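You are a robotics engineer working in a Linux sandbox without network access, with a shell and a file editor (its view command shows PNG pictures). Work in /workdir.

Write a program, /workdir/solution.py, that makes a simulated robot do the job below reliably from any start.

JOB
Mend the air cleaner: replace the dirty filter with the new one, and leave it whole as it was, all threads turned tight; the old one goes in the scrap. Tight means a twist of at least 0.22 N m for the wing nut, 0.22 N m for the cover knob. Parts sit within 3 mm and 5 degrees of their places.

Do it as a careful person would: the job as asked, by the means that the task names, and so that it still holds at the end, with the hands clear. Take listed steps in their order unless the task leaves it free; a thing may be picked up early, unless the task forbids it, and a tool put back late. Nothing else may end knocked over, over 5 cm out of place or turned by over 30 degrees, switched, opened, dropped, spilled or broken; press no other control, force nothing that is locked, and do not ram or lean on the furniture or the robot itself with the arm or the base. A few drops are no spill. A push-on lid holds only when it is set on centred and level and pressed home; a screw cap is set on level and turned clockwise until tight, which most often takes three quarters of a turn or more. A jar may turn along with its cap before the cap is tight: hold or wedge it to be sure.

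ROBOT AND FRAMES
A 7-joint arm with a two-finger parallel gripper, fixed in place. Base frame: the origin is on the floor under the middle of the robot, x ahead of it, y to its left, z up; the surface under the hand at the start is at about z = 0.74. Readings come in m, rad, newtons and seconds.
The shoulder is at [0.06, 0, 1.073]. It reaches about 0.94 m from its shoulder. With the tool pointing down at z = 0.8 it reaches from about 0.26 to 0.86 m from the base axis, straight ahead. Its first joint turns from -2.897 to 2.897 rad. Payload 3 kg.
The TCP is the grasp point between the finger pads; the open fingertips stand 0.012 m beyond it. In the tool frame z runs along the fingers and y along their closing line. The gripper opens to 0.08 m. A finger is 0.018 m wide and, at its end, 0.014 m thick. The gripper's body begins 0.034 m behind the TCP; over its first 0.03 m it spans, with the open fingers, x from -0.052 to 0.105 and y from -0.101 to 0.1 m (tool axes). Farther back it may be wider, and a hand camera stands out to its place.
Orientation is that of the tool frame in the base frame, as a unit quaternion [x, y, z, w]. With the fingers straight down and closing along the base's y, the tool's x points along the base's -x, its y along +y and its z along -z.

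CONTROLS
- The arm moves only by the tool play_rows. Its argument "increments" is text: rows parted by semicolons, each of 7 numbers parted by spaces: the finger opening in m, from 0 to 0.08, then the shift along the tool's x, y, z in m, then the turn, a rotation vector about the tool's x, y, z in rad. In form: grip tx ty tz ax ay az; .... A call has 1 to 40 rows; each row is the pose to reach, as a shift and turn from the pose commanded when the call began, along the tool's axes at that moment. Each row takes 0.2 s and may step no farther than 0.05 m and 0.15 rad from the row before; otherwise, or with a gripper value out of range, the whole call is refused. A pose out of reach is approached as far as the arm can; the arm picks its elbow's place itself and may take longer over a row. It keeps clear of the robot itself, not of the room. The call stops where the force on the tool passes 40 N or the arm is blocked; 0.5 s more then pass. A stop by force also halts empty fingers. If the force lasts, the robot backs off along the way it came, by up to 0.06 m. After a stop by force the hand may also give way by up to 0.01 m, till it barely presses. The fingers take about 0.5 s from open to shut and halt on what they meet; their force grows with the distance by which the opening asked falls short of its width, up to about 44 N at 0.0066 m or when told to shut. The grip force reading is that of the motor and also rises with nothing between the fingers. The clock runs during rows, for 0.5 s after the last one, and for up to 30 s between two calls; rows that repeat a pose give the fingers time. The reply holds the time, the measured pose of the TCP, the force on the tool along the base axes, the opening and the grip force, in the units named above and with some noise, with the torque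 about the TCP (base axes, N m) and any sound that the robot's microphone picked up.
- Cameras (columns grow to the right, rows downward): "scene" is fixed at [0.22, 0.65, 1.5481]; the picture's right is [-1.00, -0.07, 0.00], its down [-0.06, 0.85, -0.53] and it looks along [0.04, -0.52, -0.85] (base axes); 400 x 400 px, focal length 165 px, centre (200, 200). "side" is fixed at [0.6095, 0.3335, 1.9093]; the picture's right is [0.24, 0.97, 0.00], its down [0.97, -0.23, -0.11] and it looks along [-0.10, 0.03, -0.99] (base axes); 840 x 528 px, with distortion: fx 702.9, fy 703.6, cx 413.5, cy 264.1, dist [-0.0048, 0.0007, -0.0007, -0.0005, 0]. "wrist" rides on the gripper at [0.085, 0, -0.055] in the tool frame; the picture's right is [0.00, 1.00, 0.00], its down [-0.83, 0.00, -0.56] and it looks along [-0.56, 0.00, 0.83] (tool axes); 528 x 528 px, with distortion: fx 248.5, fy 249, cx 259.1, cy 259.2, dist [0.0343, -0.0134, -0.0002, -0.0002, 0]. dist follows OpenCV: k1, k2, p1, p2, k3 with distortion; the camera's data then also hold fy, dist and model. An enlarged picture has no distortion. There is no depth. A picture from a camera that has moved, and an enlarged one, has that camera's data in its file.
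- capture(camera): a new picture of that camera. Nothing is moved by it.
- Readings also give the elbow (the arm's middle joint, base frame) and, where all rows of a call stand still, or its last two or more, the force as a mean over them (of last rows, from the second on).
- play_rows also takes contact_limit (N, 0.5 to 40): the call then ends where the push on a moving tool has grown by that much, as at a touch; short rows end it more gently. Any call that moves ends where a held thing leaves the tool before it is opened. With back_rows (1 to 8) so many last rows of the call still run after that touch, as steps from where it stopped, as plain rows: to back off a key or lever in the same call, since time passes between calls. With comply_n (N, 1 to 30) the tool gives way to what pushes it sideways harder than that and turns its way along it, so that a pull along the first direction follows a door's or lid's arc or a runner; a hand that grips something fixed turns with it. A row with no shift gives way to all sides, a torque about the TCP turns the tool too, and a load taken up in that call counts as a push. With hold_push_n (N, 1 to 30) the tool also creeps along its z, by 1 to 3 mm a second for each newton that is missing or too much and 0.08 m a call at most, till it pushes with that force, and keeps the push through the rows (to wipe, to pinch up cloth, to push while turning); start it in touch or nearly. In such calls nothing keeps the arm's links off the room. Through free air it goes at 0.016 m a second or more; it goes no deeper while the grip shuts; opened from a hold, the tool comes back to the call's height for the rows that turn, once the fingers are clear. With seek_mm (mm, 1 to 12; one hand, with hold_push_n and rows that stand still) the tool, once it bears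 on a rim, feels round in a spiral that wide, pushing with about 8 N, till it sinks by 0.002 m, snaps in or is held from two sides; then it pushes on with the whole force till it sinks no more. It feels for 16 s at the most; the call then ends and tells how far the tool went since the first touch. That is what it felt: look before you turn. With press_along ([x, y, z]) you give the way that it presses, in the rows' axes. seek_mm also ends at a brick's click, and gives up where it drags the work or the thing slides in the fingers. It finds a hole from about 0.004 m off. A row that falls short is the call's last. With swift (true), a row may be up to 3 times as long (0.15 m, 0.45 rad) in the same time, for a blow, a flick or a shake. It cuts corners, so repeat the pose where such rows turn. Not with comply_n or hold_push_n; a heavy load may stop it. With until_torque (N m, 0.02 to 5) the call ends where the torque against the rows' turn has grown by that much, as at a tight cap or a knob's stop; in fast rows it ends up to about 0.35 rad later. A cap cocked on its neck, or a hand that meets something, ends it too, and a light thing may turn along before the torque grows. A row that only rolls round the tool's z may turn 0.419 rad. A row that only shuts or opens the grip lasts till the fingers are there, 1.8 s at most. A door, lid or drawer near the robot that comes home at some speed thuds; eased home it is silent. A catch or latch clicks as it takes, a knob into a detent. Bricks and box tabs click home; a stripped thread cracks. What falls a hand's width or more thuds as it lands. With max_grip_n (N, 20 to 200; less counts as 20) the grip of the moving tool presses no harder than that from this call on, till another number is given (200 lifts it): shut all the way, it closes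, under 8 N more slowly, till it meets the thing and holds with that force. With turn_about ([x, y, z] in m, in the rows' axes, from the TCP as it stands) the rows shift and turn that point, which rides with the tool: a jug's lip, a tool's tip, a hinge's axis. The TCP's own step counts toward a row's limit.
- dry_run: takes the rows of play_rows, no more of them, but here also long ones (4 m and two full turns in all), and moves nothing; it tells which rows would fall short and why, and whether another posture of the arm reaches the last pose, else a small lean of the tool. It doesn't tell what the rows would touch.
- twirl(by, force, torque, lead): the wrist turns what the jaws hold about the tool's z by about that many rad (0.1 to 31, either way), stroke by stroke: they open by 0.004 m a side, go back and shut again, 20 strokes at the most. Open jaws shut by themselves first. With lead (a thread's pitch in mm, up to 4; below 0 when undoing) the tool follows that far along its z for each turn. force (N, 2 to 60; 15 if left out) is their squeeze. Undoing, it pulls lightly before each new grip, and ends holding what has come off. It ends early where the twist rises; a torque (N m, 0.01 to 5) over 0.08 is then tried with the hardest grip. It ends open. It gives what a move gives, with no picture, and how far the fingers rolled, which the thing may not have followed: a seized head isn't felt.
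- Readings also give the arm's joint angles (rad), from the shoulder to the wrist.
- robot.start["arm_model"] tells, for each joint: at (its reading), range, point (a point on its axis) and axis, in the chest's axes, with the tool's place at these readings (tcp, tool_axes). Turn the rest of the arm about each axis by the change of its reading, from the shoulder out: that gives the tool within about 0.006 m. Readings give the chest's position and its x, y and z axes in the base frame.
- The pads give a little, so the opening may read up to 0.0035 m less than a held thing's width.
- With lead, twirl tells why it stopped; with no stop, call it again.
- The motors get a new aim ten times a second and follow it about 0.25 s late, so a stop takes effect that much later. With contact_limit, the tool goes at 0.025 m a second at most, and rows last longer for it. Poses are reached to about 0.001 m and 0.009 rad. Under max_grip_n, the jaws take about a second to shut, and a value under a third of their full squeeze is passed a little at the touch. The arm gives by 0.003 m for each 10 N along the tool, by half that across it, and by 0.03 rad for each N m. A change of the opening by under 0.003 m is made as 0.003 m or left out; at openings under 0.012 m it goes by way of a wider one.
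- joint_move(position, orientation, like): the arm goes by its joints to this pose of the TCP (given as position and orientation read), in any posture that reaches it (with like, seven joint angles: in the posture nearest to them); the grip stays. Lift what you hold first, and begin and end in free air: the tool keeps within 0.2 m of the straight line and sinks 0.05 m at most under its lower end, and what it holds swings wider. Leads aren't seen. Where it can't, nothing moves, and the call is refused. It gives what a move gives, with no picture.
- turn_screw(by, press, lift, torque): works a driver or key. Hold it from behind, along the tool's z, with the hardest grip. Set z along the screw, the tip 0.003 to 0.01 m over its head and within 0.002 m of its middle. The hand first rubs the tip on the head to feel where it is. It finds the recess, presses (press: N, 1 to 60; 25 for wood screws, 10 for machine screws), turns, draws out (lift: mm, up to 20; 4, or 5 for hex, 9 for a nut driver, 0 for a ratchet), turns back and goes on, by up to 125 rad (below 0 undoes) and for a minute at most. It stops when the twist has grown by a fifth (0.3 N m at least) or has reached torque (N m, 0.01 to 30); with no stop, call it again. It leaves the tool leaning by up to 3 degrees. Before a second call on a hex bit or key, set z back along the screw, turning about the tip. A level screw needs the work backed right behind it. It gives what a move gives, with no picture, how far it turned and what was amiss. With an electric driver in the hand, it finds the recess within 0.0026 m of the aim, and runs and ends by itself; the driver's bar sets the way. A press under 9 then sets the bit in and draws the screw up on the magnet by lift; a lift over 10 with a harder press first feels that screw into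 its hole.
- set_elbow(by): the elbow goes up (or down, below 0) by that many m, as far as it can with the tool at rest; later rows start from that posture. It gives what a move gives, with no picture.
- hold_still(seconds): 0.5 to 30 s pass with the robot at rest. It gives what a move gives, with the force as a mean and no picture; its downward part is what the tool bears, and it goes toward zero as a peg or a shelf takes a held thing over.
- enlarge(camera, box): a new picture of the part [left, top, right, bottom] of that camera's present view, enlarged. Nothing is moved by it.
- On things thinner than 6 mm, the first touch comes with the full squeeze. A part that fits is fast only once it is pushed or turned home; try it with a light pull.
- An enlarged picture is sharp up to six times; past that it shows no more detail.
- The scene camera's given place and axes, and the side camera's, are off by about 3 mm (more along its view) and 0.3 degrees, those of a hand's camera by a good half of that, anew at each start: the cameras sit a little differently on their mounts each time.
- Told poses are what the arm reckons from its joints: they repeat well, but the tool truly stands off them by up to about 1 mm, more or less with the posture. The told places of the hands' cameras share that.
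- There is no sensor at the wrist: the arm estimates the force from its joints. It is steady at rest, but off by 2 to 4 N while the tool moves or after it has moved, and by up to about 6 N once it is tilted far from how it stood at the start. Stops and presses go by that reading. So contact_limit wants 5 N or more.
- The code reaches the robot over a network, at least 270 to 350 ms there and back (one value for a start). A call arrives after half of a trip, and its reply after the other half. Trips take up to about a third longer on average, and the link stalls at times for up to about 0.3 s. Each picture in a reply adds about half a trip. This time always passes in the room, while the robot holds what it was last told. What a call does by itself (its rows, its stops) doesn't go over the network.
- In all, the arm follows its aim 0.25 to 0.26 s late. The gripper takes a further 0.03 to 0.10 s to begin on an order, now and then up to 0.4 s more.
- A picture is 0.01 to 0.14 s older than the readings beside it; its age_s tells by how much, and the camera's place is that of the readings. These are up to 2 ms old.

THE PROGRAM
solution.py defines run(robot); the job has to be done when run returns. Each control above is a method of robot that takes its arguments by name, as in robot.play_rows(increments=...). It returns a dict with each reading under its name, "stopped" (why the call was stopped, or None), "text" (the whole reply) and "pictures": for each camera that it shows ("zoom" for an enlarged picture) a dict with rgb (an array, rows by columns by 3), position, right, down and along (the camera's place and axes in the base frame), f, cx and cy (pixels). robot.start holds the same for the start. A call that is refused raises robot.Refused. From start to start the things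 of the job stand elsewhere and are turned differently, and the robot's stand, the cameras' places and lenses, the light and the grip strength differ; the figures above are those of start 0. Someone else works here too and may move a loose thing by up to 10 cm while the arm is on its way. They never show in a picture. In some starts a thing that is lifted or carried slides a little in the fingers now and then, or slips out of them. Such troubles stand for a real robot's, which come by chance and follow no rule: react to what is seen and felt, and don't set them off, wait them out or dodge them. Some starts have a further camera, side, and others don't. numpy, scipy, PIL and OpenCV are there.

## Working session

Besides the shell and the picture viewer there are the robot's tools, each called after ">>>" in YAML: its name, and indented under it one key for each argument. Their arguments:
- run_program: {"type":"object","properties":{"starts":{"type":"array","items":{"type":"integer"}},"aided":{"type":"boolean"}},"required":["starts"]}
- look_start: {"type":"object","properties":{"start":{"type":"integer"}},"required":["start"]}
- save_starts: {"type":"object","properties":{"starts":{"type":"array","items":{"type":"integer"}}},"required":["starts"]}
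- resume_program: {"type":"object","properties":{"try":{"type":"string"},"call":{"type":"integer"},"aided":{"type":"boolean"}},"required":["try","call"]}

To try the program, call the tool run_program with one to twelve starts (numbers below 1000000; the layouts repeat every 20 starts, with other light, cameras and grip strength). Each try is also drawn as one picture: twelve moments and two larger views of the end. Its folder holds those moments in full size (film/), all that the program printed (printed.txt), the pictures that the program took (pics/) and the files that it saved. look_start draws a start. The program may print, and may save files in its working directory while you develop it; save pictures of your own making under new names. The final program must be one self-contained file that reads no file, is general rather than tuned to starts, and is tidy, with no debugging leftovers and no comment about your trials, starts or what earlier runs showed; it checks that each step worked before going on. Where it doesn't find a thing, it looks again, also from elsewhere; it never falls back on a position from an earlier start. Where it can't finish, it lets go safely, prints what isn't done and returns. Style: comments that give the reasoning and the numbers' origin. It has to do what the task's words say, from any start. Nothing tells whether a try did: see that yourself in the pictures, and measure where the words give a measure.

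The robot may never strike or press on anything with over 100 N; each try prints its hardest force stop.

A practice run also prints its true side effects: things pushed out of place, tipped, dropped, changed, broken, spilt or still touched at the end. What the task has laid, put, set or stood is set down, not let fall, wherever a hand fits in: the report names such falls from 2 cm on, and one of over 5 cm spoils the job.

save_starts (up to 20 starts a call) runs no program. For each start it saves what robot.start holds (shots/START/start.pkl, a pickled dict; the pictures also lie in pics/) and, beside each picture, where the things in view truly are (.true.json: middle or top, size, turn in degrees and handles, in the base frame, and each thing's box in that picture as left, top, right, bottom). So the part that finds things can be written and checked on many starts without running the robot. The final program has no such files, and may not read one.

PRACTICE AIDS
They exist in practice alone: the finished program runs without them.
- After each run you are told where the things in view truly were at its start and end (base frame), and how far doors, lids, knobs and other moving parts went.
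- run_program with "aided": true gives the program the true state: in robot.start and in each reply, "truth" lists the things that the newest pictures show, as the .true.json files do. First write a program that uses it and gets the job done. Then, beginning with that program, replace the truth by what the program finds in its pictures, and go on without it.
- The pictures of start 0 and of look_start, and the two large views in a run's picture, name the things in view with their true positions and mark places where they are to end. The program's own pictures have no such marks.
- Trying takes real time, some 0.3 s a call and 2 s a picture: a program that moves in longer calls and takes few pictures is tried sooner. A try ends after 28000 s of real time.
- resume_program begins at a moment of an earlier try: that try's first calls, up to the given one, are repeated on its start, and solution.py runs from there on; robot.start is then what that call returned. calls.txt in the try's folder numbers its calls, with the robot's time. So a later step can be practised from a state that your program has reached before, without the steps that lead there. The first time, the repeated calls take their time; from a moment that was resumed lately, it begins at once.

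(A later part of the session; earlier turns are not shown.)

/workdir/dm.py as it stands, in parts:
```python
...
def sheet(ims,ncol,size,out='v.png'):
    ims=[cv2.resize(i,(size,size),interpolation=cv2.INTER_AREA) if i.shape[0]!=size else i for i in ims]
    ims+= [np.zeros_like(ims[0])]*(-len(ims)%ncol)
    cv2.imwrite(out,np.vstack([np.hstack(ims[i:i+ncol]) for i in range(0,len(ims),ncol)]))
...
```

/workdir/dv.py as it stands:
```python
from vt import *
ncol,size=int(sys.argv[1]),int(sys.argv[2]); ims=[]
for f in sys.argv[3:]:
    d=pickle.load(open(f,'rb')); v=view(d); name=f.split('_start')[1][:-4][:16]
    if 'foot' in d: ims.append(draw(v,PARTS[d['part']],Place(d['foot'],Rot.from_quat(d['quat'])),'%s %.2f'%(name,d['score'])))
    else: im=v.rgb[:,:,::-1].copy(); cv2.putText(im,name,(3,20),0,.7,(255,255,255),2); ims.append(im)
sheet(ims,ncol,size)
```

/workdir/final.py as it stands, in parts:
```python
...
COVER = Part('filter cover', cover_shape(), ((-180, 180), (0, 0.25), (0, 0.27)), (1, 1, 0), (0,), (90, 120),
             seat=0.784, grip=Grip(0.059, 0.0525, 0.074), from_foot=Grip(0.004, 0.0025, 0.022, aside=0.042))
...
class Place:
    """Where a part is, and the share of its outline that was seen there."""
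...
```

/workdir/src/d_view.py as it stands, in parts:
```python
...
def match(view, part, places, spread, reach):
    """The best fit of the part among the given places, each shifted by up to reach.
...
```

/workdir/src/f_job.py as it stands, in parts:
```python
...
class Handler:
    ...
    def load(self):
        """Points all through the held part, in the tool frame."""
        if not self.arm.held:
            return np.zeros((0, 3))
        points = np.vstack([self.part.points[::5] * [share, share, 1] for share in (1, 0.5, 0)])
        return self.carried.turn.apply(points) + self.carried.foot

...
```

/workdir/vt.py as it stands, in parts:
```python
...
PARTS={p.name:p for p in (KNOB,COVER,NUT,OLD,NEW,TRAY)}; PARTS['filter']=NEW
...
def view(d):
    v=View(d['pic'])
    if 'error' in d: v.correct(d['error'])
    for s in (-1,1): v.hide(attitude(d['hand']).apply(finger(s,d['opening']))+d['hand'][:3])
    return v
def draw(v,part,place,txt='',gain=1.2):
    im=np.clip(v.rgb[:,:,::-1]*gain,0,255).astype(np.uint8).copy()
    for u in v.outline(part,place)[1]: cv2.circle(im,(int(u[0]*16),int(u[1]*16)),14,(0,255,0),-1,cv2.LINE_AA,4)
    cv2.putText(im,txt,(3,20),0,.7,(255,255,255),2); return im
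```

```bash
cd /workdir && cat > t_y.py <<'EOF'
from vt import *
d=pickle.load(open('runs/033_start8/d070_filter-cover.pkl','rb')); v=view(d)
p=pickle.load(open('runs/033_start8/d069_filter-cover.pkl','rb')); pl=Place(p['foot'],Rot.from_quat(p['quat']))
r=match(v,COVER,[pl],[0.004]*3+[.12,.12,.1],.012); print(r.score,r.foot,np.degrees(r.tilt))
# regression over the fits of whole runs
import random
fs=glob.glob('runs/032_*/d*_*.pkl'); random.seed(1); random.shuffle(fs); n=0; bad=0
for f in fs[:150]:
    d=pickle.load(open(f,'rb'))
    if 'foot' not in d or d['score']<.55: continue
    part=PARTS[d['part']]; v=view(d); pl=Place(d['foot']+np.r_[np.random.randn(2)*.004,0],Rot.from_quat(d['quat']))
    r=match(v,part,[pl],[0.004]*3+[.05,.05,.1],.012); n+=1
    e=np.linalg.norm(r.foot-d['foot'])
    if e>.002: bad+=1; print(f,round(d['score'],2),round(r.score,2),round(e*1000,1))
print(n,bad)
EOF
python3 t_y.py
```

```text
0.9275715361857247 [0.05019508 0.54737295 0.79522593] 120.25681312704072
runs/032_start51/d055_scrap-tray.pkl 0.74 0.72 4.4
runs/032_start53/d018_filter-cover.pkl 0.86 0.49 6.5
runs/032_start51/d064_scrap-tray.pkl 0.73 0.73 2.7
runs/032_start51/d067_scrap-tray.pkl 0.73 0.73 2.4
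128 4
```

```bash
cd /workdir && cat > t_y.py <<'EOF'
from vt import *
d=pickle.load(open('runs/032_start53/d018_filter-cover.pkl','rb')); v=view(d)
print(d['hand'], v.eye, d['foot'])
for dx in (-.012,-.008,-.004,0,.004,.008,.012):
    L=[]
    for dy in (-.012,-.008,-.004,0,.004,.008,.012):
        pl=Place(d['foot']+np.r_[dx,dy,0],Rot.from_quat(d['quat']))
        r=match(v,COVER,[pl],[0.004]*3+[.05,.05,.1],.012); L.append('%.2f/%.1f'%(r.score,1000*np.linalg.norm(r.foot-d['foot'])))
    print(L)
EOF
python3 t_y.py; python3 dv.py 1 500 runs/032_start53/d018_filter-cover.pkl
```

```text
[ 0.44359375  0.584015    0.84247761  0.79762617 -0.00208642 -0.00017196] [0.38525064 0.52294571 0.89629488] [0.44259968 0.58372777 0.78386841]
['0.86/0.1', '0.86/0.0', '0.86/0.0', '0.87/0.0', '0.86/0.0', '0.86/0.0', '0.25/3.1']
['0.86/0.0', '0.86/0.0', '0.86/0.0', '0.86/0.0', '0.87/0.0', '0.87/0.0', '0.86/0.0']
['0.86/0.0', '0.86/0.1', '0.87/0.0', '0.86/0.0', '0.86/0.0', '0.86/0.0', '0.87/0.0']
['0.86/0.0', '0.86/0.0', '0.87/0.0', '0.86/0.0', '0.87/0.0', '0.86/0.0', '0.43/4.8']
['0.86/0.0', '0.86/0.0', '0.86/0.0', '0.87/0.0', '0.86/0.0', '0.53/0.7', '0.86/0.0']
['0.86/0.0', '0.86/0.0', '0.86/0.0', '0.86/0.0', '0.54/0.8', '0.86/0.0', '0.87/0.0']
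['0.21/7.6', '0.86/0.0', '0.87/0.0', '0.86/0.0', '0.86/0.0', '0.87/0.0', '0.86/0.0']
```

```bash
cd /workdir && cat > t_y.py <<'EOF'
from vt import *
import vt
d=pickle.load(open('runs/032_start53/d018_filter-cover.pkl','rb')); v=view(d)
_r=vt.refine
def rf(view,part,place,spread):
    r=_r(view,part,place,spread); print('  start',np.round((place.foot-d['foot'])*1000,1),'->',np.round((r.foot-d['foot'])*1000,1),round(r.score,2), round(np.degrees(r.tilt),1)); return r
vt.refine=rf
ims=[]
for dx,dy in ((0,0),(0,.012),(.004,.008),(.008,.004),(.012,-.012),(-.012,.012)):
    pl=Place(d['foot']+np.r_[dx,dy,0],Rot.from_quat(d['quat']))
    r=match(v,COVER,[pl],[0.004]*3+[.05,.05,.1],.012); ims.append(draw(v,COVER,r,'%.2f'%r.score))
sheet(ims,3,400)
EOF
python3 t_y.py
```

```text
  start [0. 0. 0.] -> [-0.  0. -0.] 0.86 0.4
  start [-1.2 -3.6  0. ] -> [-1.7 -4.   1.8] 0.43 1.2
  start [-2.3 -2.6  0. ] -> [0.6 0.4 0.3] 0.53 3.5
  start [-2.4 -2.6  0. ] -> [0.6 0.4 0.3] 0.54 3.4
  start [ 9.5 -1.1  0. ] -> [ 7.1 -2.2  1.4] 0.21 1.2
  start [-6.4  3.8  0. ] -> [-3.   0.8  0.4] 0.25 3.0
```

View /workdir/v.png

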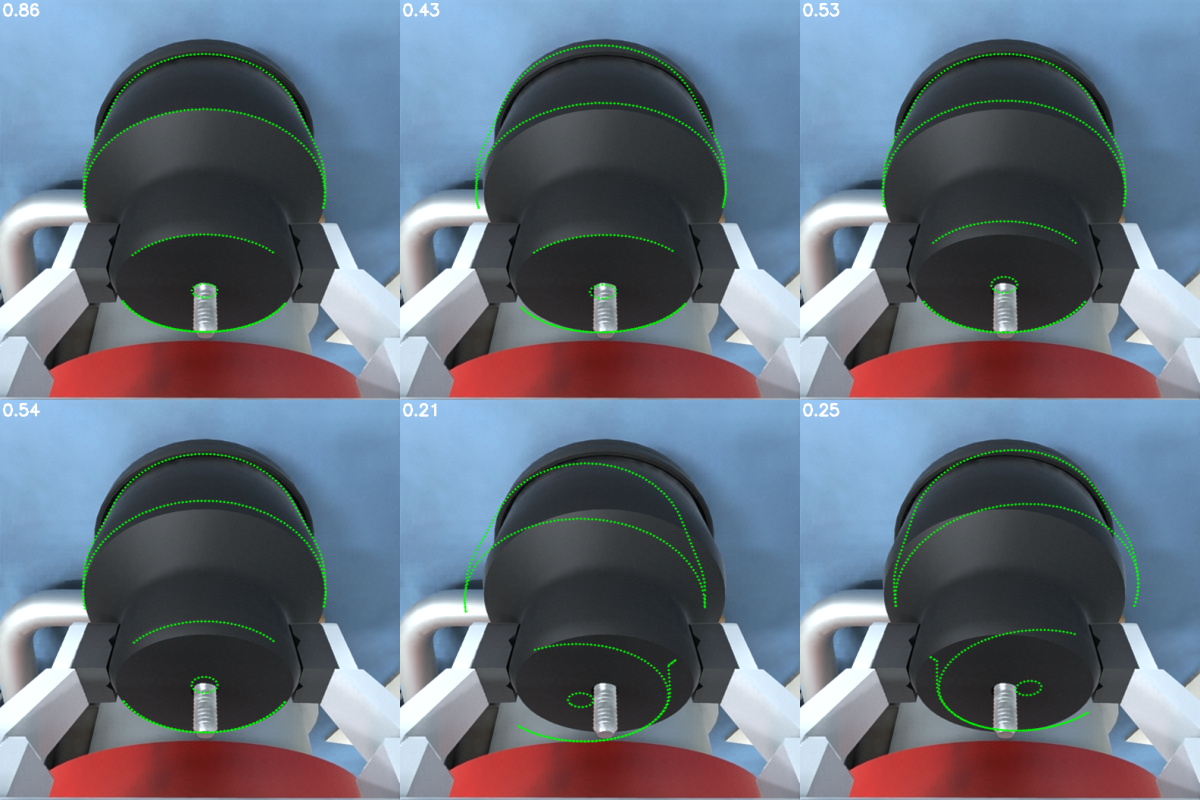

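>>> run_program:
  starts: [56,57,58,59,61,62,63,67]

```text
start 56: the program ran to its end; ended at 916 s after 411 calls; force stops 0; side effects: none; picture: runs/034_start56/film.png
truly, at the start (base frame, m): filter middle [0.259, 0.699, 0.756], turned 167.0 degrees; filter cover middle [0.477, 0.619, 0.817], turned -45.0 degrees; cover knob middle [0.477, 0.619, 0.862], turned -45.0 degrees; scrap top [0.636, 0.46, 0.744], turned -45.0 degrees
truly, at the end (base frame, m): filter middle [0.477, 0.618, 0.8], turned -149.0 degrees; filter cover middle [0.477, 0.619, 0.817], turned -45.0 degrees; cover knob middle [0.477, 0.619, 0.862], turned -44.0 degrees; dirty filter middle [0.639, 0.46, 0.76], turned -60.0 degrees; scrap top [0.636, 0.46, 0.744], turned -45.0 degrees; scrap tray middle [0.636, 0.46, 0.755], turned -45.0 degrees
scrap tray 30 score 0.74 [0.6399 0.4607 0.7335] tilt 1.9 
FIT 64 dirty filter 1 score 0.77 [0.6421 0.4598 0.7396] tilt 1.1 
STEP take_off dirty filter 904.6
STEP find scrap tray 904.6
    907.5 [0.3142 0.4558 1.0498] [44.9  0.  -0.1]  -> [0.3147, 0.4566, 1.0493] F [-0.9, 0.3, 0.8] Tz 0.08 g 0.0798 0.0 q [16  1 58 15]  
    908.5 [0.3142 0.4558 1.08  ] [44.9  0.  -0.1]  -> [0.3146, 0.4565, 1.0805] F [-2.7, 0.7, -0.4] Tz 0.1 g 0.0798 0.0 q [16  2 62 15]  
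UNWOUND 909.6 [-0.    -0.     0.    -0.     0.001  0.002] [0.778, -0.087, 0.278, 2.143, 0.024, 1.082, 0.262]
    912.5 [0.3142 0.4558 1.02  ] [44.9  0.   0. ]  -> [0.3143, 0.4557, 1.0205] F [-1.8, -0.1, 0.9] Tz 0.15 g 0.0798 0.1 q [17  0 53 16]  
FIT 66 scrap tray 30 score 0.75 [0.6392 0.4609 0.735 ] tilt 1.3 
The air cleaner is mended.
    915.0 [0.3142 0.4557 1.0202] [44.9 -0.1  0.1]  -> [0.3143, 0.4558, 1.0202] F [-1.6, 0.0, 0.9] Tz 0.13 g 0.0538 0.0 q [16  1 53 16]  
    916.0 [0.3142 0.4557 1.0202] [44.9 -0.1  0.1]  -> [0.3143, 0.4558, 1.0203] F [-1.7, -0.1, 0.9] Tz 0.12 g 0.0538 0.0 q [16  1 53 16]  
                                                                                                                                                                                                                                                                                                                                                                                                                                                                                                                                                                                                                                                                                                                                                                                                                                                                                                                                                                                                                                                                                                                                                                                                                                                                                                                                                                                                                                                        
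The air cleaner is mended.

start 57: the program ran to its end; ended at 975 s after 473 calls; force stops 0; side effects: scrap tray was pushed out of place; picture: runs/034_start57/film.png
truly, at the start (base frame, m): filter middle [0.286, 0.67, 0.756], turned -82.0 degrees; filter cover middle [0.442, 0.513, 0.817], turned -45.0 degrees; cover knob middle [0.442, 0.513, 0.862], turned -45.0 degrees; scrap top [0.601, 0.354, 0.744], turned -45.0 degrees
truly, at the end (base frame, m): filter middle [0.442, 0.514, 0.8], turned -82.0 degrees; filter cover middle [0.442, 0.512, 0.817], turned -45.0 degrees; cover knob middle [0.442, 0.513, 0.862], turned -34.0 degrees; dirty filter middle [0.677, 0.274, 0.76], turned -73.0 degrees; scrap top [0.672, 0.276, 0.744], turned -45.0 degrees
741 0.7401] tilt 0.4 
STEP take_off dirty filter 964.1
STEP find scrap tray 964.1
    966.3 [0.2765 0.3533 1.05  ] [44.   0.1 -0. ]  -> [0.2762, 0.3535, 1.0504] F [-0.2, -0.5, -1.7] Tz -0.03 g 0.0799 0.0 q [11  5 57 11]  
    967.3 [0.2765 0.3533 1.08  ] [44.   0.1 -0. ]  -> [0.2759, 0.3535, 1.0798] F [-0.5, -1.6, -1.6] Tz 0.0 g 0.0799 0.0 q [10  5 62 10]  
UNWOUND 968.4 [-0.     0.    -0.001 -0.     0.004 -0.001] [0.904, -0.414, 0.108, 2.475, 0.052, 1.082, 0.213]
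    971.2 [0.2764 0.3533 1.02  ] [43.9  0.   0. ]  -> [0.2766, 0.3528, 1.0207] F [-0.3, -0.4, -0.4] Tz -0.06 g 0.0799 0.1 q [ 7  3 52 12]  
FIT 82 scrap tray 30 score 0.78 [0.6785 0.276  0.735 ] tilt 1.1 
The air cleaner is mended.
    973.6 [0.2765 0.3531 1.0203] [44.  -0.1 -0. ]  -> [0.2766, 0.3528, 1.0208] F [-0.3, -0.4, -0.4] Tz -0.05 g 0.0541 0.1 q [ 7  3 52 12]  
    974.6 [0.2765 0.3531 1.0203] [44.  -0.1 -0. ]  -> [0.2766, 0.3528, 1.0208] F [-0.3, -0.4, -0.4] Tz -0.06 g 0.0541 0.0 q [ 7  3 52 12]  
                                                                                                                                                                                                                                                                                                                                                                                                                                                                                                                                                                                                                                                                                                                                                                                                                                                                                                                                                                                                                                                                                                                                                                                                                                                                                                                                                                                                                                                        
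dirty filter: it slipped in the fingers / dirty filter: it did not stay where it was set / The air cleaner is mended.

start 58: the program ran to its end; ended at 930 s after 403 calls; force stops 0; side effects: none; picture: runs/034_start58/film.png
truly, at the start (base frame, m): filter middle [0.244, 0.625, 0.756], turned -60.0 degrees; filter cover middle [0.336, 0.548, 0.817], turned -45.0 degrees; cover knob middle [0.336, 0.548, 0.862], turned -45.0 degrees; scrap top [0.495, 0.389, 0.744], turned -45.0 degrees
truly, at the end (base frame, m): filter middle [0.336, 0.549, 0.8], turned -45.0 degrees; filter cover middle [0.336, 0.547, 0.817], turned -45.0 degrees; cover knob middle [0.336, 0.548, 0.862], turned -11.0 degrees; dirty filter middle [0.495, 0.391, 0.76], turned 120.0 degrees; scrap top [0.495, 0.389, 0.744], turned -45.0 degrees; scrap tray middle [0.495, 0.389, 0.755], turned -45.0 degrees
]  
FIT 64 scrap tray 30 score 0.73 [0.4927 0.3917 0.7424] tilt 2.0 
FIT 65 dirty filter 1 score 0.78 [0.4992 0.3922 0.7407] tilt 0.8 
STEP take_off dirty filter 917.4
STEP find scrap tray 917.4
    920.6 [0.1735 0.3855 1.05  ] [45.3 -0.   0.1]  -> [0.1738, 0.3854, 1.0496] F [0.1, 1.8, 0.4] Tz 0.11 g 0.0798 0.0 q [ 8  4 57 25]  
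    921.7 [0.1735 0.3855 1.08  ] [45.3 -0.   0.1]  -> [0.1741, 0.3861, 1.08] F [-0.6, 0.3, -1.5] Tz 0.08 g 0.0798 0.0 q [ 6  3 62 26]  
UNWOUND 922.8 [ 0.     0.    -0.     0.006 -0.001  0.003] [1.14, -0.459, 0.134, 2.512, 0.065, 1.086, 0.436]
    925.7 [0.1733 0.3852 1.02  ] [45.2  0.   0. ]  -> [0.1723, 0.385, 1.0204] F [1.5, 0.5, 0.4] Tz 0.16 g 0.0798 0.1 q [ 9  4 52 25]  
FIT 67 scrap tray 30 score 0.79 [0.4919 0.3915 0.7429] tilt 2.2 
The air cleaner is mended.
    928.3 [0.1729 0.3851 1.0202] [45.1 -0.   0. ]  -> [0.1723, 0.385, 1.0204] F [1.5, 0.5, 0.3] Tz 0.15 g 0.0539 0.1 q [ 9  4 52 25]  
    929.4 [0.1729 0.3851 1.0202] [45.1 -0.   0. ]  -> [0.1723, 0.385, 1.0204] F [1.5, 0.4, 0.4] Tz 0.16 g 0.0539 0.0 q [ 9  4 52 25]  
                                                                                                                                                                                                                                                                                                                                                                                                                                                                                                                                                                                                                                                                                                                                                                                                                                                                                                                                                                                                                                                                                                                                                                                                                                                                                                                                                                                                                                                        
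The air cleaner is mended.

start 59: the program ran to its end; ended at 916 s after 404 calls; force stops 0; side effects: none; picture: runs/034_start59/film.png
truly, at the start (base frame, m): filter middle [0.21, 0.422, 0.756], turned -22.0 degrees; filter cover middle [0.336, 0.548, 0.817], turned -45.0 degrees; cover knob middle [0.336, 0.548, 0.862], turned -45.0 degrees; scrap top [0.495, 0.389, 0.744], turned -45.0 degrees
truly, at the end (base frame, m): filter middle [0.335, 0.549, 0.8], turned -22.0 degrees; filter cover middle [0.336, 0.548, 0.817], turned -45.0 degrees; cover knob middle [0.336, 0.548, 0.862], turned -30.0 degrees; dirty filter middle [0.497, 0.39, 0.76], turned 120.0 degrees; scrap top [0.495, 0.389, 0.744], turned -45.0 degrees; scrap tray middle [0.495, 0.389, 0.755], turned -45.0 degrees
tray 30 score 0.72 [0.4969 0.3894 0.7383] tilt 1.6 
FIT 69 dirty filter 1 score 0.77 [0.5039 0.3899 0.7394] tilt 0.8 
STEP take_off dirty filter 904.5
STEP find scrap tray 904.5
    907.5 [0.1705 0.3888 1.0501] [43.8  0.  -0. ]  -> [0.1704, 0.3892, 1.0501] F [-0.3, 0.6, -2.3] Tz -0.08 g 0.0799 0.1 q [10  5 57 26]  
    908.5 [0.1705 0.3888 1.08  ] [43.8  0.  -0. ]  -> [0.1701, 0.3887, 1.0799] F [-1.0, -0.1, -0.1] Tz -0.12 g 0.0799 0.1 q [10  5 62 26]  
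UNWOUND 909.5 [-0.     0.    -0.    -0.001  0.002 -0.001] [1.101, -0.452, 0.18, 2.503, 0.089, 1.087, 0.456]
    912.5 [0.1705 0.3887 1.02  ] [43.9  0.   0. ]  -> [0.1709, 0.3889, 1.0204] F [-0.9, -1.4, -0.6] Tz 0.04 g 0.0799 0.1 q [11  5 52 26]  
FIT 71 scrap tray 30 score 0.70 [0.4957 0.3881 0.7379] tilt 2.7 
The air cleaner is mended.
    915.1 [0.1706 0.3888 1.0202] [43.8  0.  -0. ]  -> [0.1709, 0.3889, 1.0205] F [-0.8, -1.6, -0.9] Tz 0.04 g 0.054 0.0 q [11  5 52 26]  
    916.1 [0.1706 0.3888 1.0202] [43.8  0.  -0. ]  -> [0.1709, 0.3889, 1.0205] F [-0.9, -1.7, -0.7] Tz 0.04 g 0.054 0.2 q [11  5 52 26]  
                                                                                                                                                                                                                                                                                                                                                                                                                                                                                                                                                                                                                                                                                                                                                                                                                                                                                                                                                                                                                                                                                                                                                                                                                                                                                                                                                                                                                                                        
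The air cleaner is mended.

start 61: the program ran to its end; ended at 931 s after 404 calls; force stops 0; side effects: none; picture: runs/034_start61/film.png
truly, at the start (base frame, m): filter middle [0.301, 0.604, 0.756], turned -130.0 degrees; filter cover middle [0.513, 0.583, 0.817], turned -45.0 degrees; cover knob middle [0.513, 0.583, 0.862], turned -45.0 degrees; scrap top [0.672, 0.424, 0.744], turned -45.0 degrees
truly, at the end (base frame, m): filter middle [0.513, 0.583, 0.8], turned -115.0 degrees; filter cover middle [0.513, 0.582, 0.817], turned -45.0 degrees; cover knob middle [0.513, 0.583, 0.862], turned -42.0 degrees; dirty filter middle [0.676, 0.429, 0.76], turned -60.0 degrees; scrap top [0.672, 0.424, 0.744], turned -45.0 degrees; scrap tray middle [0.672, 0.424, 0.755], turned -45.0 degrees
crap tray 30 score 0.75 [0.6706 0.4288 0.745 ] tilt 2.3 
FIT 65 dirty filter 1 score 0.76 [0.684  0.4319 0.7415] tilt 0.6 
STEP take_off dirty filter 919.6
STEP find scrap tray 919.6
    922.6 [0.3518 0.4199 1.0498] [45.2  0.   0. ]  -> [0.3516, 0.4196, 1.0499] F [0.8, -0.6, 1.3] Tz 0.05 g 0.0799 0.0 q [14  1 57  9]  
    923.6 [0.3518 0.4199 1.08  ] [45.2  0.   0. ]  -> [0.3519, 0.4199, 1.0802] F [-0.3, -1.5, 0.7] Tz -0.03 g 0.0799 0.0 q [14  2 62  9]  
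UNWOUND 924.6 [ 0.     0.    -0.     0.001  0.001  0.002] [0.717, -0.117, 0.241, 2.178, 0.03, 1.077, 0.152]
    927.7 [0.3519 0.4198 1.02  ] [45.2  0.   0. ]  -> [0.3517, 0.4192, 1.02] F [-0.3, -0.9, 1.3] Tz -0.03 g 0.0799 0.0 q [14  1 53  9]  
FIT 67 scrap tray 30 score 0.78 [0.6709 0.4287 0.745 ] tilt 2.3 
The air cleaner is mended.
    930.2 [0.3518 0.4196 1.02  ] [45.2  0.   0. ]  -> [0.3517, 0.4193, 1.0201] F [-0.4, -0.9, 1.3] Tz -0.03 g 0.054 0.0 q [14  1 53  9]  
    931.3 [0.3518 0.4196 1.02  ] [45.2  0.   0. ]  -> [0.3517, 0.4193, 1.0201] F [-0.4, -0.9, 1.2] Tz -0.03 g 0.054 0.1 q [14  1 53  9]  
                                                                                                                                                                                                                                                                                                                                                                                                                                                                                                                                                                                                                                                                                                                                                                                                                                                                                                                                                                                                                                                                                                                                                                                                                                                                                                                                                                                                                                                        
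The air cleaner is mended.

start 62: the program ran to its end; ended at 798 s after 464 calls; force stops 5, the hardest at 40 N; side effects: none; picture: runs/034_start62/film.png
truly, at the start (base frame, m): filter middle [0.583, 0.253, 0.756], turned -9.0 degrees; filter cover middle [0.575, 0.1, 0.817], turned -90.0 degrees; cover knob middle [0.575, 0.1, 0.862], turned -90.0 degrees; scrap top [0.575, -0.125, 0.744], turned -90.0 degrees
truly, at the end (base frame, m): filter middle [0.583, 0.253, 0.756], turned -9.0 degrees; filter cover middle [0.486, 0.381, 0.773], turned -90.0 degrees; wing nut middle [0.346, 0.322, 0.749], turned -94.0 degrees; cover knob middle [0.428, 0.221, 0.752], turned 155.0 degrees; dirty filter middle [0.601, 0.025, 0.769], turned -124.0 degrees; scrap top [0.575, -0.125, 0.744], turned -90.0 degrees; scrap tray middle [0.575, -0.125, 0.755], turned -90.0 degrees
put on the cover knob, see that the dirty filter is in the scrap.
    796.0 [0.5888 0.0218 0.7921] [157.1  15.   17.8]  -> [0.5885, 0.0217, 0.7922] F [-1.3, 1.5, 0.8] Tz 0.01 g 0.0742 0.2 q [  32   36   -8 -197]  
    797.8 [0.5888 0.0218 0.985 ] [157.1  15.   17.8]  -> [0.5884, 0.021, 0.9843] F [-0.2, 1.1, 1.6] Tz 0.09 g 0.0739 0.0 q [  34   31   22 -184]  
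                                                                                                                                                                                                                                                                                                                                                                                                                                                                                                                                                                                                                                                                                                                                                                                                                                                                                                                                                                                                                                                                                                                                                                                                                                                                                                                                                                                                                                                        
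dirty filter: it slipped in the fingers / dirty filter: something is in the way of the fingers / dirty filter: something is in the way of the fingers / dirty filter: something is in the way of the fingers / dirty filter: something is in the way of the fingers / dirty filter: something is in the way of the fingers / dirty filter: something is in the way of the fingers / dirty filter: something is in the way of the fingers / dirty filter: something is in the way of the fingers / dirty filter: something is in the way of the fingers / dirty filter: something is in the way of the fingers / dirty filter: something is in the way of the fingers / Stopped, as the dirty filter gave trouble again and again. Still to do: scrap the dirty fi

start 63: the program ran to its end; ended at 926 s after 400 calls; force stops 0; side effects: none; picture: runs/034_start63/film.png
truly, at the start (base frame, m): filter middle [0.121, 0.639, 0.756], turned 172.0 degrees; filter cover middle [0.371, 0.583, 0.817], turned -45.0 degrees; cover knob middle [0.371, 0.583, 0.862], turned -45.0 degrees; scrap top [0.53, 0.424, 0.744], turned -45.0 degrees; scrap tray middle [0.53, 0.424, 0.755], turned -45.0 degrees
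truly, at the end (base frame, m): filter middle [0.371, 0.582, 0.8], turned -157.0 degrees; filter cover middle [0.37, 0.584, 0.817], turned -45.0 degrees; cover knob middle [0.371, 0.583, 0.862], turned -69.0 degrees; dirty filter middle [0.532, 0.427, 0.76], turned 127.0 degrees; scrap top [0.53, 0.424, 0.744], turned -45.0 degrees; scrap tray middle [0.53, 0.424, 0.755], turned -45.0 degrees
  
FIT 64 scrap tray 30 score 0.73 [0.5329 0.4259 0.7359] tilt 1.5 
FIT 65 dirty filter 1 score 0.76 [0.5365 0.4285 0.7394] tilt 0.9 
STEP take_off dirty filter 914.5
STEP find scrap tray 914.5
    917.6 [0.2066 0.4227 1.0499] [44.4  0.1 -0. ]  -> [0.2066, 0.4229, 1.0498] F [-0.6, 0.7, 1.0] Tz -0.13 g 0.08 0.0 q [ 6  2 57 25]  
    918.6 [0.2066 0.4227 1.08  ] [44.4  0.1 -0. ]  -> [0.2071, 0.4226, 1.0798] F [0.0, 0.2, -0.3] Tz 0.0 g 0.08 0.1 q [ 6  2 61 25]  
UNWOUND 919.7 [ 0.001  0.    -0.     0.004  0.004 -0.002] [1.127, -0.305, 0.101, 2.377, 0.038, 1.072, 0.429]
    922.6 [0.2065 0.4227 1.02  ] [44.3  0.   0. ]  -> [0.2064, 0.4223, 1.0207] F [-0.1, 0.8, 0.4] Tz 0.08 g 0.08 0.0 q [ 7  2 52 25]  
FIT 67 scrap tray 30 score 0.74 [0.5324 0.4258 0.7362] tilt 1.5 
The air cleaner is mended.
    925.3 [0.2065 0.4226 1.0203] [44.2 -0.1 -0.1]  -> [0.2063, 0.4223, 1.0207] F [-0.1, 0.8, 0.4] Tz 0.08 g 0.054 0.0 q [ 7  2 52 25]  
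    926.3 [0.2065 0.4226 1.0203] [44.2 -0.1 -0.1]  -> [0.2063, 0.4223, 1.0207] F [-0.1, 0.9, 0.5] Tz 0.09 g 0.054 0.1 q [ 7  2 52 25]  
                                                                                                                                                                                                                                                                                                                                                                                                                                                                                                                                                                                                                                                                                                                                                                                                                                                                                                                                                                                                                                                                                                                                                                                                                                                                                                                                                                                                                                                        
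The air cleaner is mended.

start 67: the program ran to its end; ended at 898 s after 402 calls; force stops 0; side effects: none; picture: runs/034_start67/film.png
truly, at the start (base frame, m): filter middle [0.327, 0.609, 0.756], turned -81.0 degrees; filter cover middle [0.407, 0.477, 0.817], turned -45.0 degrees; cover knob middle [0.407, 0.477, 0.862], turned -45.0 degrees; scrap top [0.566, 0.318, 0.744], turned -45.0 degrees; scrap tray middle [0.566, 0.318, 0.755], turned -45.0 degrees
truly, at the end (base frame, m): filter middle [0.406, 0.478, 0.8], turned -81.0 degrees; filter cover middle [0.406, 0.478, 0.817], turned -45.0 degrees; cover knob middle [0.407, 0.477, 0.862], turned -32.0 degrees; dirty filter middle [0.568, 0.322, 0.76], turned -150.0 degrees; scrap top [0.566, 0.318, 0.744], turned -45.0 degrees; scrap tray middle [0.566, 0.318, 0.755], turned -45.0 degrees
crap tray 30 score 0.74 [0.5665 0.3186 0.7381] tilt 1.6 
FIT 66 dirty filter 1 score 0.79 [0.5722 0.3219 0.7401] tilt 1.4 
STEP take_off dirty filter 886.7
STEP find scrap tray 886.7
    889.6 [0.2322 0.3272 1.0498] [40.8  0.   0. ]  -> [0.2321, 0.3277, 1.0497] F [0.4, 0.9, -1.3] Tz -0.08 g 0.0796 0.2 q [14  8 59 14]  
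    890.6 [0.2322 0.3272 1.08  ] [40.8  0.   0. ]  -> [0.232, 0.3275, 1.0805] F [-0.3, 1.0, -1.2] Tz 0.03 g 0.0796 0.0 q [14  8 64 14]  
UNWOUND 891.7 [ 0.    -0.001  0.    -0.001  0.    -0.   ] [0.826, -0.581, 0.236, 2.594, 0.143, 1.121, 0.25]
    894.5 [0.2321 0.3269 1.02  ] [40.8  0.   0. ]  -> [0.2317, 0.3267, 1.0196] F [-0.5, 0.7, 0.2] Tz -0.05 g 0.0796 0.0 q [15  9 54 14]  
FIT 68 scrap tray 30 score 0.74 [0.5667 0.3188 0.738 ] tilt 1.6 
The air cleaner is mended.
    896.9 [0.2319 0.3268 1.0198] [40.8  0.   0. ]  -> [0.2317, 0.3267, 1.0196] F [-0.5, 0.5, 0.1] Tz -0.05 g 0.0536 0.0 q [15  9 54 14]  
    897.9 [0.2319 0.3268 1.0198] [40.8  0.   0. ]  -> [0.2317, 0.3267, 1.0196] F [-0.5, 0.7, 0.2] Tz -0.05 g 0.0536 0.1 q [15  9 54 14]  
                                                                                                                                                                                                                                                                                                                                                                                                                                                                                                                                                                                                                                                                                                                                                                                                                                                                                                                                                                                                                                                                                                                                                                                                                                                                                                                                                                                                                                                        
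The air cleaner is mended.
```

```bash
cd /workdir && grep -n "slipped\|did not stay\|^STEP take_off dirty" runs/034_start57/printed.txt runs/034_start62/printed.txt | head; awk '/^STEP take_off dirty/{f=1} f' runs/034_start57/printed.txt | head -120 | sed 's/the force on the tool changed by as much as was asked; the commanded pose now l.*/CONTACT/; s/  */ /g' | cut -c1-200
```

```text
runs/034_start57/printed.txt:163:STEP take_off dirty filter 394.4
runs/034_start57/printed.txt:180:dirty filter: it slipped in the fingers
runs/034_start57/printed.txt:189:STEP take_off dirty filter 436.2
runs/034_start57/printed.txt:220:dirty filter: it did not stay where it was set
runs/034_start57/printed.txt:228:STEP take_off dirty filter 485.3
runs/034_start57/printed.txt:453:STEP take_off dirty filter 964.1
runs/034_start57/printed.txt:464:dirty filter: it slipped in the fingers / dirty filter: it did not stay where it was set / The air cleaner is mended.
runs/034_start62/printed.txt:161:STEP take_off dirty filter 398.7
runs/034_start62/printed.txt:178:dirty filter: it slipped in the fingers
runs/034_start62/printed.txt:192:STEP take_off dirty filter 441.3
STEP take_off dirty filter 394.4
STEP find scrap tray 394.4
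 396.0 [0.4556 0.1923 0.8319] [55. -1.7 0.1] -> [0.4555, 0.1924, 0.832] F [0.6, -1.6, -2.1] Tz 0.0 g 0.0558 0.0 q [ 7 -1 18 -29] 
 398.2 [0.4556 0.1923 1.08 ] [55. -1.7 0.1] -> [0.4561, 0.1925, 1.0803] F [-0.3, 0.1, -2.3] Tz -0.08 g 0.0558 0.0 q [ 7 4 60 -32] 
UNWOUND 400.2 [-0. 0. -0.001 -0.002 -0.004 0.001] [0.909, -0.417, 0.105, 2.478, 0.045, 1.075, 0.22]
 403.3 [0.2764 0.3533 1.02 ] [43.9 0. 0. ] -> [0.2761, 0.3534, 1.02] F [0.5, 0.1, -1.3] Tz -0.01 g 0.0799 0.0 q [ 7 3 52 12] 
FIT 26 scrap tray 30 score 0.78 [0.6034 0.3549 0.7379] tilt 1.1 
CHOSE [0.439 0.512 0.814] [150. 35. 0.] room -0.003
 411.3 [0.4142 0.5059 0.851 ] [193.9 35. 0. ] -> [0.4137, 0.5056, 0.8503] F [-0.8, -0.4, -0.6] Tz -0.07 g 0.0739 0.0 q [ -1 -77 22 -69] 
FIT 27 dirty filter 1 score 0.92 [0.4424 0.5135 0.7837] tilt 0.7 
 412.9 [0.4201 0.5077 0.8425] [193.9 35. 0. ] -> [0.4198, 0.5079, 0.8425] F [0.0, -2.5, -0.2] Tz 0.17 g 0.0739 0.1 q [ -2 -78 22 -68] 
 415.5 [0.4396 0.5125 0.8138] [193.9 35. 0. ] {'contact_limit': 5} -> [0.4386, 0.5129, 0.8137] F [-2.1, -1.5, -0.7] Tz 0.17 g 0.0739 0.0 q [ -3 -81 20 -65] 
 417.2 [0.4396 0.5125 0.8138] [193.9 35. 0. ] {'max_grip_n': 200} -> [0.4386, 0.5128, 0.8137] F [-2.1, -1.4, -0.8] Tz 0.17 g 0.0551 44.7 q [ -3 -81 20 -65] 
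FIT 28 dirty filter 7 score 0.79 [0.4423 0.5139 0.7838] tilt 0.6 
INHAND [-14.6 0.1 26.3] [35.9 -0.1]
CHOSE [0.607 0.355 0.774] [-45. 36. 0.] room 0.007
 425.9 [0.607 0.3547 0.7939] [-1.1 35.9 0. ] -> [0.5281, 0.4283, 0.8739] F [-0.4, -2.0, -1.0] Tz -0.08 g 0.0 30.4 q [ -4 -20 83 -34] 
dirty filter: it slipped in the fingers
 427.3 [0.5281 0.4282 0.874 ] [89.5 35.2 0.1] -> [0.5281, 0.4283, 0.8739] F [-0.3, -2.0, -0.9] Tz -0.07 g 0.0742 0.0 q [ -4 -20 83 -34] 
STEP find dirty filter 427.3
 428.3 [0.5282 0.4455 0.8985] [89.5 35.2 0.1] -> [0.5284, 0.4448, 0.8982] F [1.0, -2.0, -2.2] Tz -0.12 g 0.0742 0.0 q [ -3 -19 88 -34] 
 430.1 [0.5282 0.4455 1.08 ] [89.5 35.2 0.1] -> [0.5287, 0.4455, 1.0796] F [0.3, -1.4, -2.7] Tz -0.04 g 0.0742 0.0 q [ -3 -21 108 -41] 
UNWOUND 433.4 [-0. -0. -0. 0.001 0.003 0.001] [0.908, -0.414, 0.106, 2.475, 0.047, 1.082, 0.216]
 436.2 [0.2764 0.3533 1.02 ] [43.9 0. 0. ] -> [0.2768, 0.3539, 1.0197] F [-1.5, -0.9, -1.0] Tz 0.03 g 0.0799 0.0 q [ 7 3 52 12] 
FIT 30 dirty filter 1 score 0.00 [0.4372 0.4899 0.7847] tilt 1.6 
FIT 31 dirty filter 2 score 0.76 [0.5175 0.4504 0.7373] tilt 0.5 
STEP take_off dirty filter 436.2
STEP find scrap tray 436.2
 439.1 [0.2766 0.3535 1.0499] [44. -0. -0.1] -> [0.2764, 0.3533, 1.0499] F [-0.6, -1.5, -2.6] Tz -0.03 g 0.0799 0.1 q [ 7 3 57 12] 
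 440.1 [0.2766 0.3535 1.08 ] [44. -0. -0.1] -> [0.2768, 0.3535, 1.0808] F [-1.5, -1.7, -1.5] Tz -0.06 g 0.0799 0.1 q [ 7 3 62 12] 
UNWOUND 441.1 [-0. 0. 0. 0.003 -0.003 -0.003] [0.895, -0.417, 0.117, 2.477, 0.056, 1.077, 0.206]
 443.9 [0.2764 0.3533 1.02 ] [43.9 0. 0. ] -> [0.2764, 0.3526, 1.02] F [-0.9, -1.8, -0.5] Tz 0.05 g 0.0799 0.3 q [ 8 3 52 12] 
FIT 33 scrap tray 30 score 0.77 [0.6044 0.355 0.737 ] tilt 1.0 
CHOSE [0.518 0.449 0.768] [ 45. -20. 0.] room 0.000
 450.1 [0.5174 0.4332 0.8103] [ 88.9 -20. 0. ] -> [0.5178, 0.4318, 0.81] F [0.2, -1.7, -0.1] Tz -0.04 g 0.0739 0.0 q [ 11 29 18 -74] 
FIT 34 dirty filter 1 score 0.72 [0.5135 0.4495 0.739 ] tilt 0.5 
 451.7 [0.5133 0.4361 0.8026] [ 88.9 -20. 0. ] -> [0.5134, 0.4354, 0.8027] F [-0.6, -2.8, -0.8] Tz -0.06 g 0.0739 0.1 q [ 12 29 17 -74] 
 454.3 [0.5135 0.448 0.7697] [ 88.9 -20. 0. ] {'contact_limit': 5} -> [0.5133, 0.448, 0.7702] F [-0.9, -2.3, -0.4] Tz -0.05 g 0.0739 0.0 q [ 12 28 14 -74] 
 456.0 [0.5135 0.448 0.7697] [ 88.9 -20. 0. ] {'max_grip_n': 200} -> [0.5133, 0.4478, 0.7695] F [-0.6, -1.9, -0.1] Tz -0.05 g 0.0545 44.7 q [ 12 28 14 -74] 
FIT 35 dirty filter 7 score 0.65 [0.5137 0.4487 0.7398] tilt 0.6 
INHAND [ 9.2 0.5 28.1] [-20.5 -0.4]
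CHOSE [0.604 0.354 0.774] [ 30. -21. 0.] room 0.015
 461.8 [0.6045 0.3537 0.7937] [ 73.9 -20.5 0. ] -> [0.6042, 0.3529, 0.794] F [-1.4, -1.0, -1.0] Tz -0.03 g 0.0535 44.3 q [ 8 32 17 -72] 
FIT 36 dirty filter 7 score 0.58 [0.6051 0.3551 0.7854] tilt 178.1 
INHAND [0.9 0.2 8.3] [161.8 0.5]
 464.1 [0.604 0.3523 0.7732] [ 73.9 -20.5 0. ] {'contact_limit': 5} -> [0.6046, 0.3532, 0.7849] F [1.1, -0.8, -1.8] Tz 0.13 g 0.0535 45.2 q [ 8 32 16 -72] stopped in row 5: CONTACT
 465.4 [0.6042 0.3529 0.7849] [ 73.9 -20.5 0. ] -> [0.6045, 0.3531, 0.7848] F [1.2, -0.4, -2.3] Tz 0.12 g 0.0736 0.1 q [ 8 32 16 -72] 
 466.7 [0.5998 0.3378 0.8271] [ 73.9 -20.5 0. ] -> [0.5997, 0.3373, 0.8268] F [-0.2, -1.3, -1.6] Tz 0.03 g 0.0736 0.1 q [ 8 31 19 -72] 
FIT 37 dirty filter 1 score 0.68 [0.6038 0.3596 0.7388] tilt 0.6 
STEP find dirty filter 466.7
 468.3 [0.5969 0.3276 0.8551] [ 74. -20.4 0.1] -> [0.5976, 0.3275, 0.8557] F [0.0, -0.8, -2.4] Tz 0.05 g 0.0736 0.0 q [ 7 30 21 -71] 
 470.3 [0.5969 0.3276 1.08 ] [ 74. -20.4 0.1] -> [0.5967, 0.3276, 1.0796] F [-1.2, -1.9, -2.0] Tz -0.11 g 0.0736 0.1 q [ 3 19 47 -57] 
UNWOUND 472.9 [-0. -0. 0.001 0.003 -0.003 -0.001] [0.902, -0.421, 0.112, 2.478, 0.052, 1.077, 0.211]
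 475.7 [0.2764 0.3533 1.02 ] [43.9 0. 0. ] -> [0.2767, 0.3537, 1.0197] F [-0.9, -0.6, -2.2] Tz 0.01 g 0.0795 0.1 q [ 7 3 52 12] 
FIT 39 scrap tray 30 score 0.21 [0.6241 0.3539 0.7361] tilt 3.8 
FIT 40 scrap tray 60 score 0.86 [0.6735 0.2766 0.7389] tilt 0.9 
FIT 41 dirty filter 1 score 0.71 [0.6058 0.3585 0.7397] tilt 0.5 
dirty filter: it did not stay where it was set
 479.3 [0.2765 0.3534 1.0199] [43.7 0. -0. ] -> [0.2767, 0.3537, 1.0198] F [-1.0, -0.6, -2.2] Tz -0.01 g 0.0736 0.0 q [ 7 3 52 12] 
STEP find dirty filter 479.3
 480.3 [0.2765 0.3534 1.0499] [43.7 0. -0. ] -> [0.2762, 0.3538, 1.0494] F [0.0, -1.0, -1.3] Tz -0.06 g 0.0736 0.1 q [ 7 3 57 12] 
 481.3 [0.2765 0.3534 1.08 ] [43.7 0. -0. ] -> [0.2761, 0.3533, 1.0801] F [-0.7, 0.1, -1.0] Tz -0.14 g 0.0736 0.0 q [ 7 3 62 12] 
UNWOUND 482.3 [-0. 0. -0. 0.003 0.002 -0.001] [0.888, -0.415, 0.124, 2.475, 0.058, 1.08, 0.206]
 485.3 [0.2764 0.3533 1.02 ] [43.9 0. 0. ] -> [0.2769, 0.3534, 1.0199] F [-0.2, -2.4, -0.6] Tz -0.03 g 0.0795 0.0 q [ 8 3 52 12] 
FIT 43 dirty filter 1 score 0.74 [0.6067 0.3587 0.7386] tilt 0.6 
STEP take_off dirty filter 485.3
STEP find scrap tray 485.3
 487.6 [0.2765 0.3533 1.05 ] [43.8 -0.1 -0. ] -> [0.2766, 0.353, 1.0505] F [0.7, -0.5, -1.7] Tz -0.1 g 0.0795 0.0 q [ 8 3 57 12] 
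 488.6 [0.2765 0.3533 1.08 ] [43.8 -0.1 -0. ] -> [0.2764, 0.3529, 1.0805] F [0.7, -0.5, -0.6] Tz -0.06 g 0.0795 0.0 q [ 8 3 62 12] 
UNWOUND 489.7 [ 0. -0. 0. 0.003 -0.004 0.002] [0.876, -0.419, 0.136, 2.477, 0.061, 1.079, 0.202]
 492.5 [0.2764 0.3533 1.02 ] [43.9 0. 0. ] -> [0.2759, 0.3533, 1.0196] F [0.8, -1.7, -1.6] Tz -0.01 g 0.0795 0.0 q [ 9 4 52 12] 
FIT 45 scrap tray 30 score 0.80 [0.6776 0.2751 0.7349] tilt 0.4 
CHOSE [0.609 0.357 0.769] [-75. 35. 0.] room 0.007
 498.8 [0.6315 0.3438 0.8056] [-31.1 35. 0. ] -> [0.6313, 0.3428, 0.8051] F [-0.3, -1.0, -3.6] Tz 0.02 g 0.0736 0.1 q [-1 30 75 40] 
FIT 46 dirty filter 1 score 0.94 [0.6038 0.3582 0.7388] tilt 0.7 
 500.4 [0.6232 0.3465 0.7976] [-31.1 35. 0. ] -> [0.6221, 0.3457, 0.7967] F [-0.7, -1.5, -1.9] Tz -0.02 g 0.0736 0.0 q [-2 31 73 40] 
 503.0 [0.606 0.3569 0.7689] [-31.1 35. 0. ] {'contact_limit': 5} -> [0.6058, 0.3565, 0.7682] F [0.4, -1.3, -3.3] Tz 0.05 g 0.0736 0.1 q [-1 32 69 39] 
 504.7 [0.606 0.3569 0.7689] [-31.1 35. 0. ] {'max_grip_n': 200} -> [0.6058, 0.3564, 0.7681] F [0.2, -1.3, -3.4] Tz 0.05 g 0.0551 44.8 q [-1 32 69 39] 
FIT 47 dirty filter 7 score 0.88 [0.6036 0.358 0.7393] tilt 0.6 
INHAND [-14.3 0.3 25.4] [35.4 -0.2]
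DRY would fall short: row 11, 12, 13, 14, 15, 16 (row 11: the arm is stretched; short by 0.014 m and 0.087 rad; no clear posture reaches the last pose fro
NOREACH [0.681 0.276 0.773] [14. 35. 0.]
DRY would fall short: row 24, 25, 26, 27 (row 24: the arm is stretched; short by 0.0 m and 0.14 rad; no clear posture reaches the last pose from here; it 
NOREACH [0.681 0.276 0.773] [14. 35. 0.]
DRY would fall short: row 10, 11, 12, 13, 14, 15, 16, 17 (row 10: the arm is stretched; short by 0.007 m and 0.07 rad; no clear posture reaches the last p
NOREACH [0.68 0.277 0.773] [44. 35. 0.]
DRY would fall short: row 24, 25, 26, 27 (row 24: the arm is stretched; short by 0.0 m and 0.122 rad; no clear posture reaches the last pose from here; it
NOREACH [0.68 0.277 0.773] [44. 35. 0.]
DRY would fall short: row 12, 13, 14, 15 (row 12: the arm is stretched; short by 0.009 m and 0.14 rad; another posture of the arm reaches the last pose)
NOREACH [0.679 0.278 0.773] [74. 35. 0.]
CHOSE [0.679 0.278 0.773] [30. 35. 0.] room 0.012
 512.3 [0.6787 0.2779 0.7931] [73.9 35.4 0. ] -> [0.6779, 0.2771, 0.7929] F [1.3, -0.7, -0.7] Tz -0.13 g 0.0551 44.9 q [ -5 -19 83 -36] 
FIT 48 dirty filter 7 score 0.85 [0.6774 0.2746 0.7634] tilt 0.2 
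INHAND [-14.7 0.3 25.8] [35.2 -0.3]
 515.1 [0.6786 0.2778 0.7617] [73.9 35.4 0. ] {'contact_limit': 5} -> [0.6782, 0.2774, 0.7724] F [-2.1, -0.8, -0.2] Tz 0.06 g 0.0551 44.4 q [ -5 -19 82 -36] stopped in row 7: CONTACT
 516.3 [0.6785 0.2777 0.7724] [73.9 35.4 0. ] -> [0.6782, 0.2774, 0.7724] F [-1.9, -0.8, -0.6] Tz 0.05 g 0.0739 0.1 q [ -5 -19 82 -36] 
 517.6 [0.6858 0.3028 0.8091] [73.9 35.4 0. ] -> [0.685, 0.3025, 0.8089] F [-0.4, -0.6, 0.7] Tz 0.01 g 0.0739 0.1 q [ -4 -19 90 -37] 
FIT 49 dirty filter 1 score 0.98 [0.6778 0.275 0.7419] tilt 1.0 
STEP put_on new filter 517.6
STEP find new filter 517.6
 519.2 [0.6903 0.3193 0.8335] [73.8 35.3 0. ] -> [0.6912, 0.3183, 0.8335] F [1.1, 0.3, -2.3] Tz -0.11 g 0.0739 0.1 q [ -5 -18 97 -39] 
 520.8 [0.6903 0.3193 1.08 ] [73.8 35.3 0. ] -> [0.6891, 0.3189, 0.9619] F [0.9, -1.2, -1.6] Tz -0.17 g 0.0739 0.0 q [ -9 -16 112 -45] 
UNWOUND 525.1 [-0. -0. 0. -0.002 0.002 -0.001] [0.909, -0.415, 0.103, 2.475, 0.049, 1.082, 0.216]
 527.9 [0.2764 0.3533 1.02 ] [43.9 0. 0. ] -> [0.2767, 0.3533, 1.02] F [-1.2, 0.7, -1.0] Tz -0.06 g 0.0799 0.0 q [ 7 3 52 12] 
FIT 51 dirty filter 1 score 0.73 [0.684 0.2743 0.7406] tilt 0.4 
FIT 52 new filter 1 score 0.71 [0.2874 0.6723 0.7383] tilt 1.5 
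CHOSE [0.285 0.672 0.768] [150. 35. 0.] room 0.034
 536.6 [0.2597 0.666 0.8053] [193.9 35. 0. ] -> [0.2588, 0.6675, 0.8049] F [-0.5, -0.4, 0.3] Tz 0.15 g 0.0739 0.1 q [ 9 -66 41 -66] 
FIT 53 new filter 1 score 0.92 [0.2864 0.6697 0.7388] tilt 2.2 
 538.2 [0.2641 0.6652 0.7976] [193.9 35. 0. ] -> [0.2638, 0.6648, 0.7971] F [-2.7, -1.3, -1.7] Tz 0.12 g 0.0739 0.0 q [ 8 -67 40 -65] 
 540.8 [0.2835 0.67 0.7689] [193.9 35. 0. ] {'contact_limit': 5} -> [0.2834, 0.6701, 0.7693] F [-0.5, -1.9, -1.2] Tz 0.13 g 0.0739 0.0 q [ 7 -68 38 -65] 
 542.5 [0.2835 0.67 0.7689] [193.9 35. 0. ] {'max_grip_n': 200} -> [0.2833, 0.6699, 0.7691] F [-0.5, -1.9, -1.3] Tz 0.14 g 0.0548 45.3 q [ 7 -68 38 -65] 
FIT 54 new filter 7 score 0.84 [0.2861 0.6709 0.7389] tilt 0.4 
INHAND [-15.3 0.1 25.8] [35.6 -0.1]
 549.2 [0.4401 0.5134 0.8979] [193.9 35. 0. ] -> [0.4401, 0.5131, 0.8981] F [0.3, 0.2, -1.1] Tz 0.01 g 0.0548 44.9 q [ 3 -69 24 -79] 
FIT 55 new filter 7 score 0.84 [0.443 0.5141 0.8685] tilt 0.2 
INHAND [-14.7 0. 25.9] [35. 0.2]
 550.8 [0.4396 0.5133 0.8936] [193.9 35. 0. ] -> [0.44, 0.5133, 0.8941] F [-1.1, -1.7, -0.9] Tz 0.12 g 0.0548 44.5 q [ 3 -70 24 -79] 
 555.6 [0.4396 0.5133 0.8096] [193.9 35. 0. ] {'contact_limit': 5} -> [0.4393, 0.5131, 0.8256] F [1.3, -1.7, -1.7] Tz 0.04 g 0.0548 45.0 q [ -2 -79 21 -68] stopped in row 20: CONTACT
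 557.4 [0.4396 0.5133 0.8096] [193.9 35. 0. ] {'contact_limit': 5} -> [0.4394, 0.5132, 0.8131] F [0.7, -1.1, 1.1] Tz 0.08 g 0.0548 44.5 q [ -2 -81 21 -65] stopped in row 4: CONTACT
```

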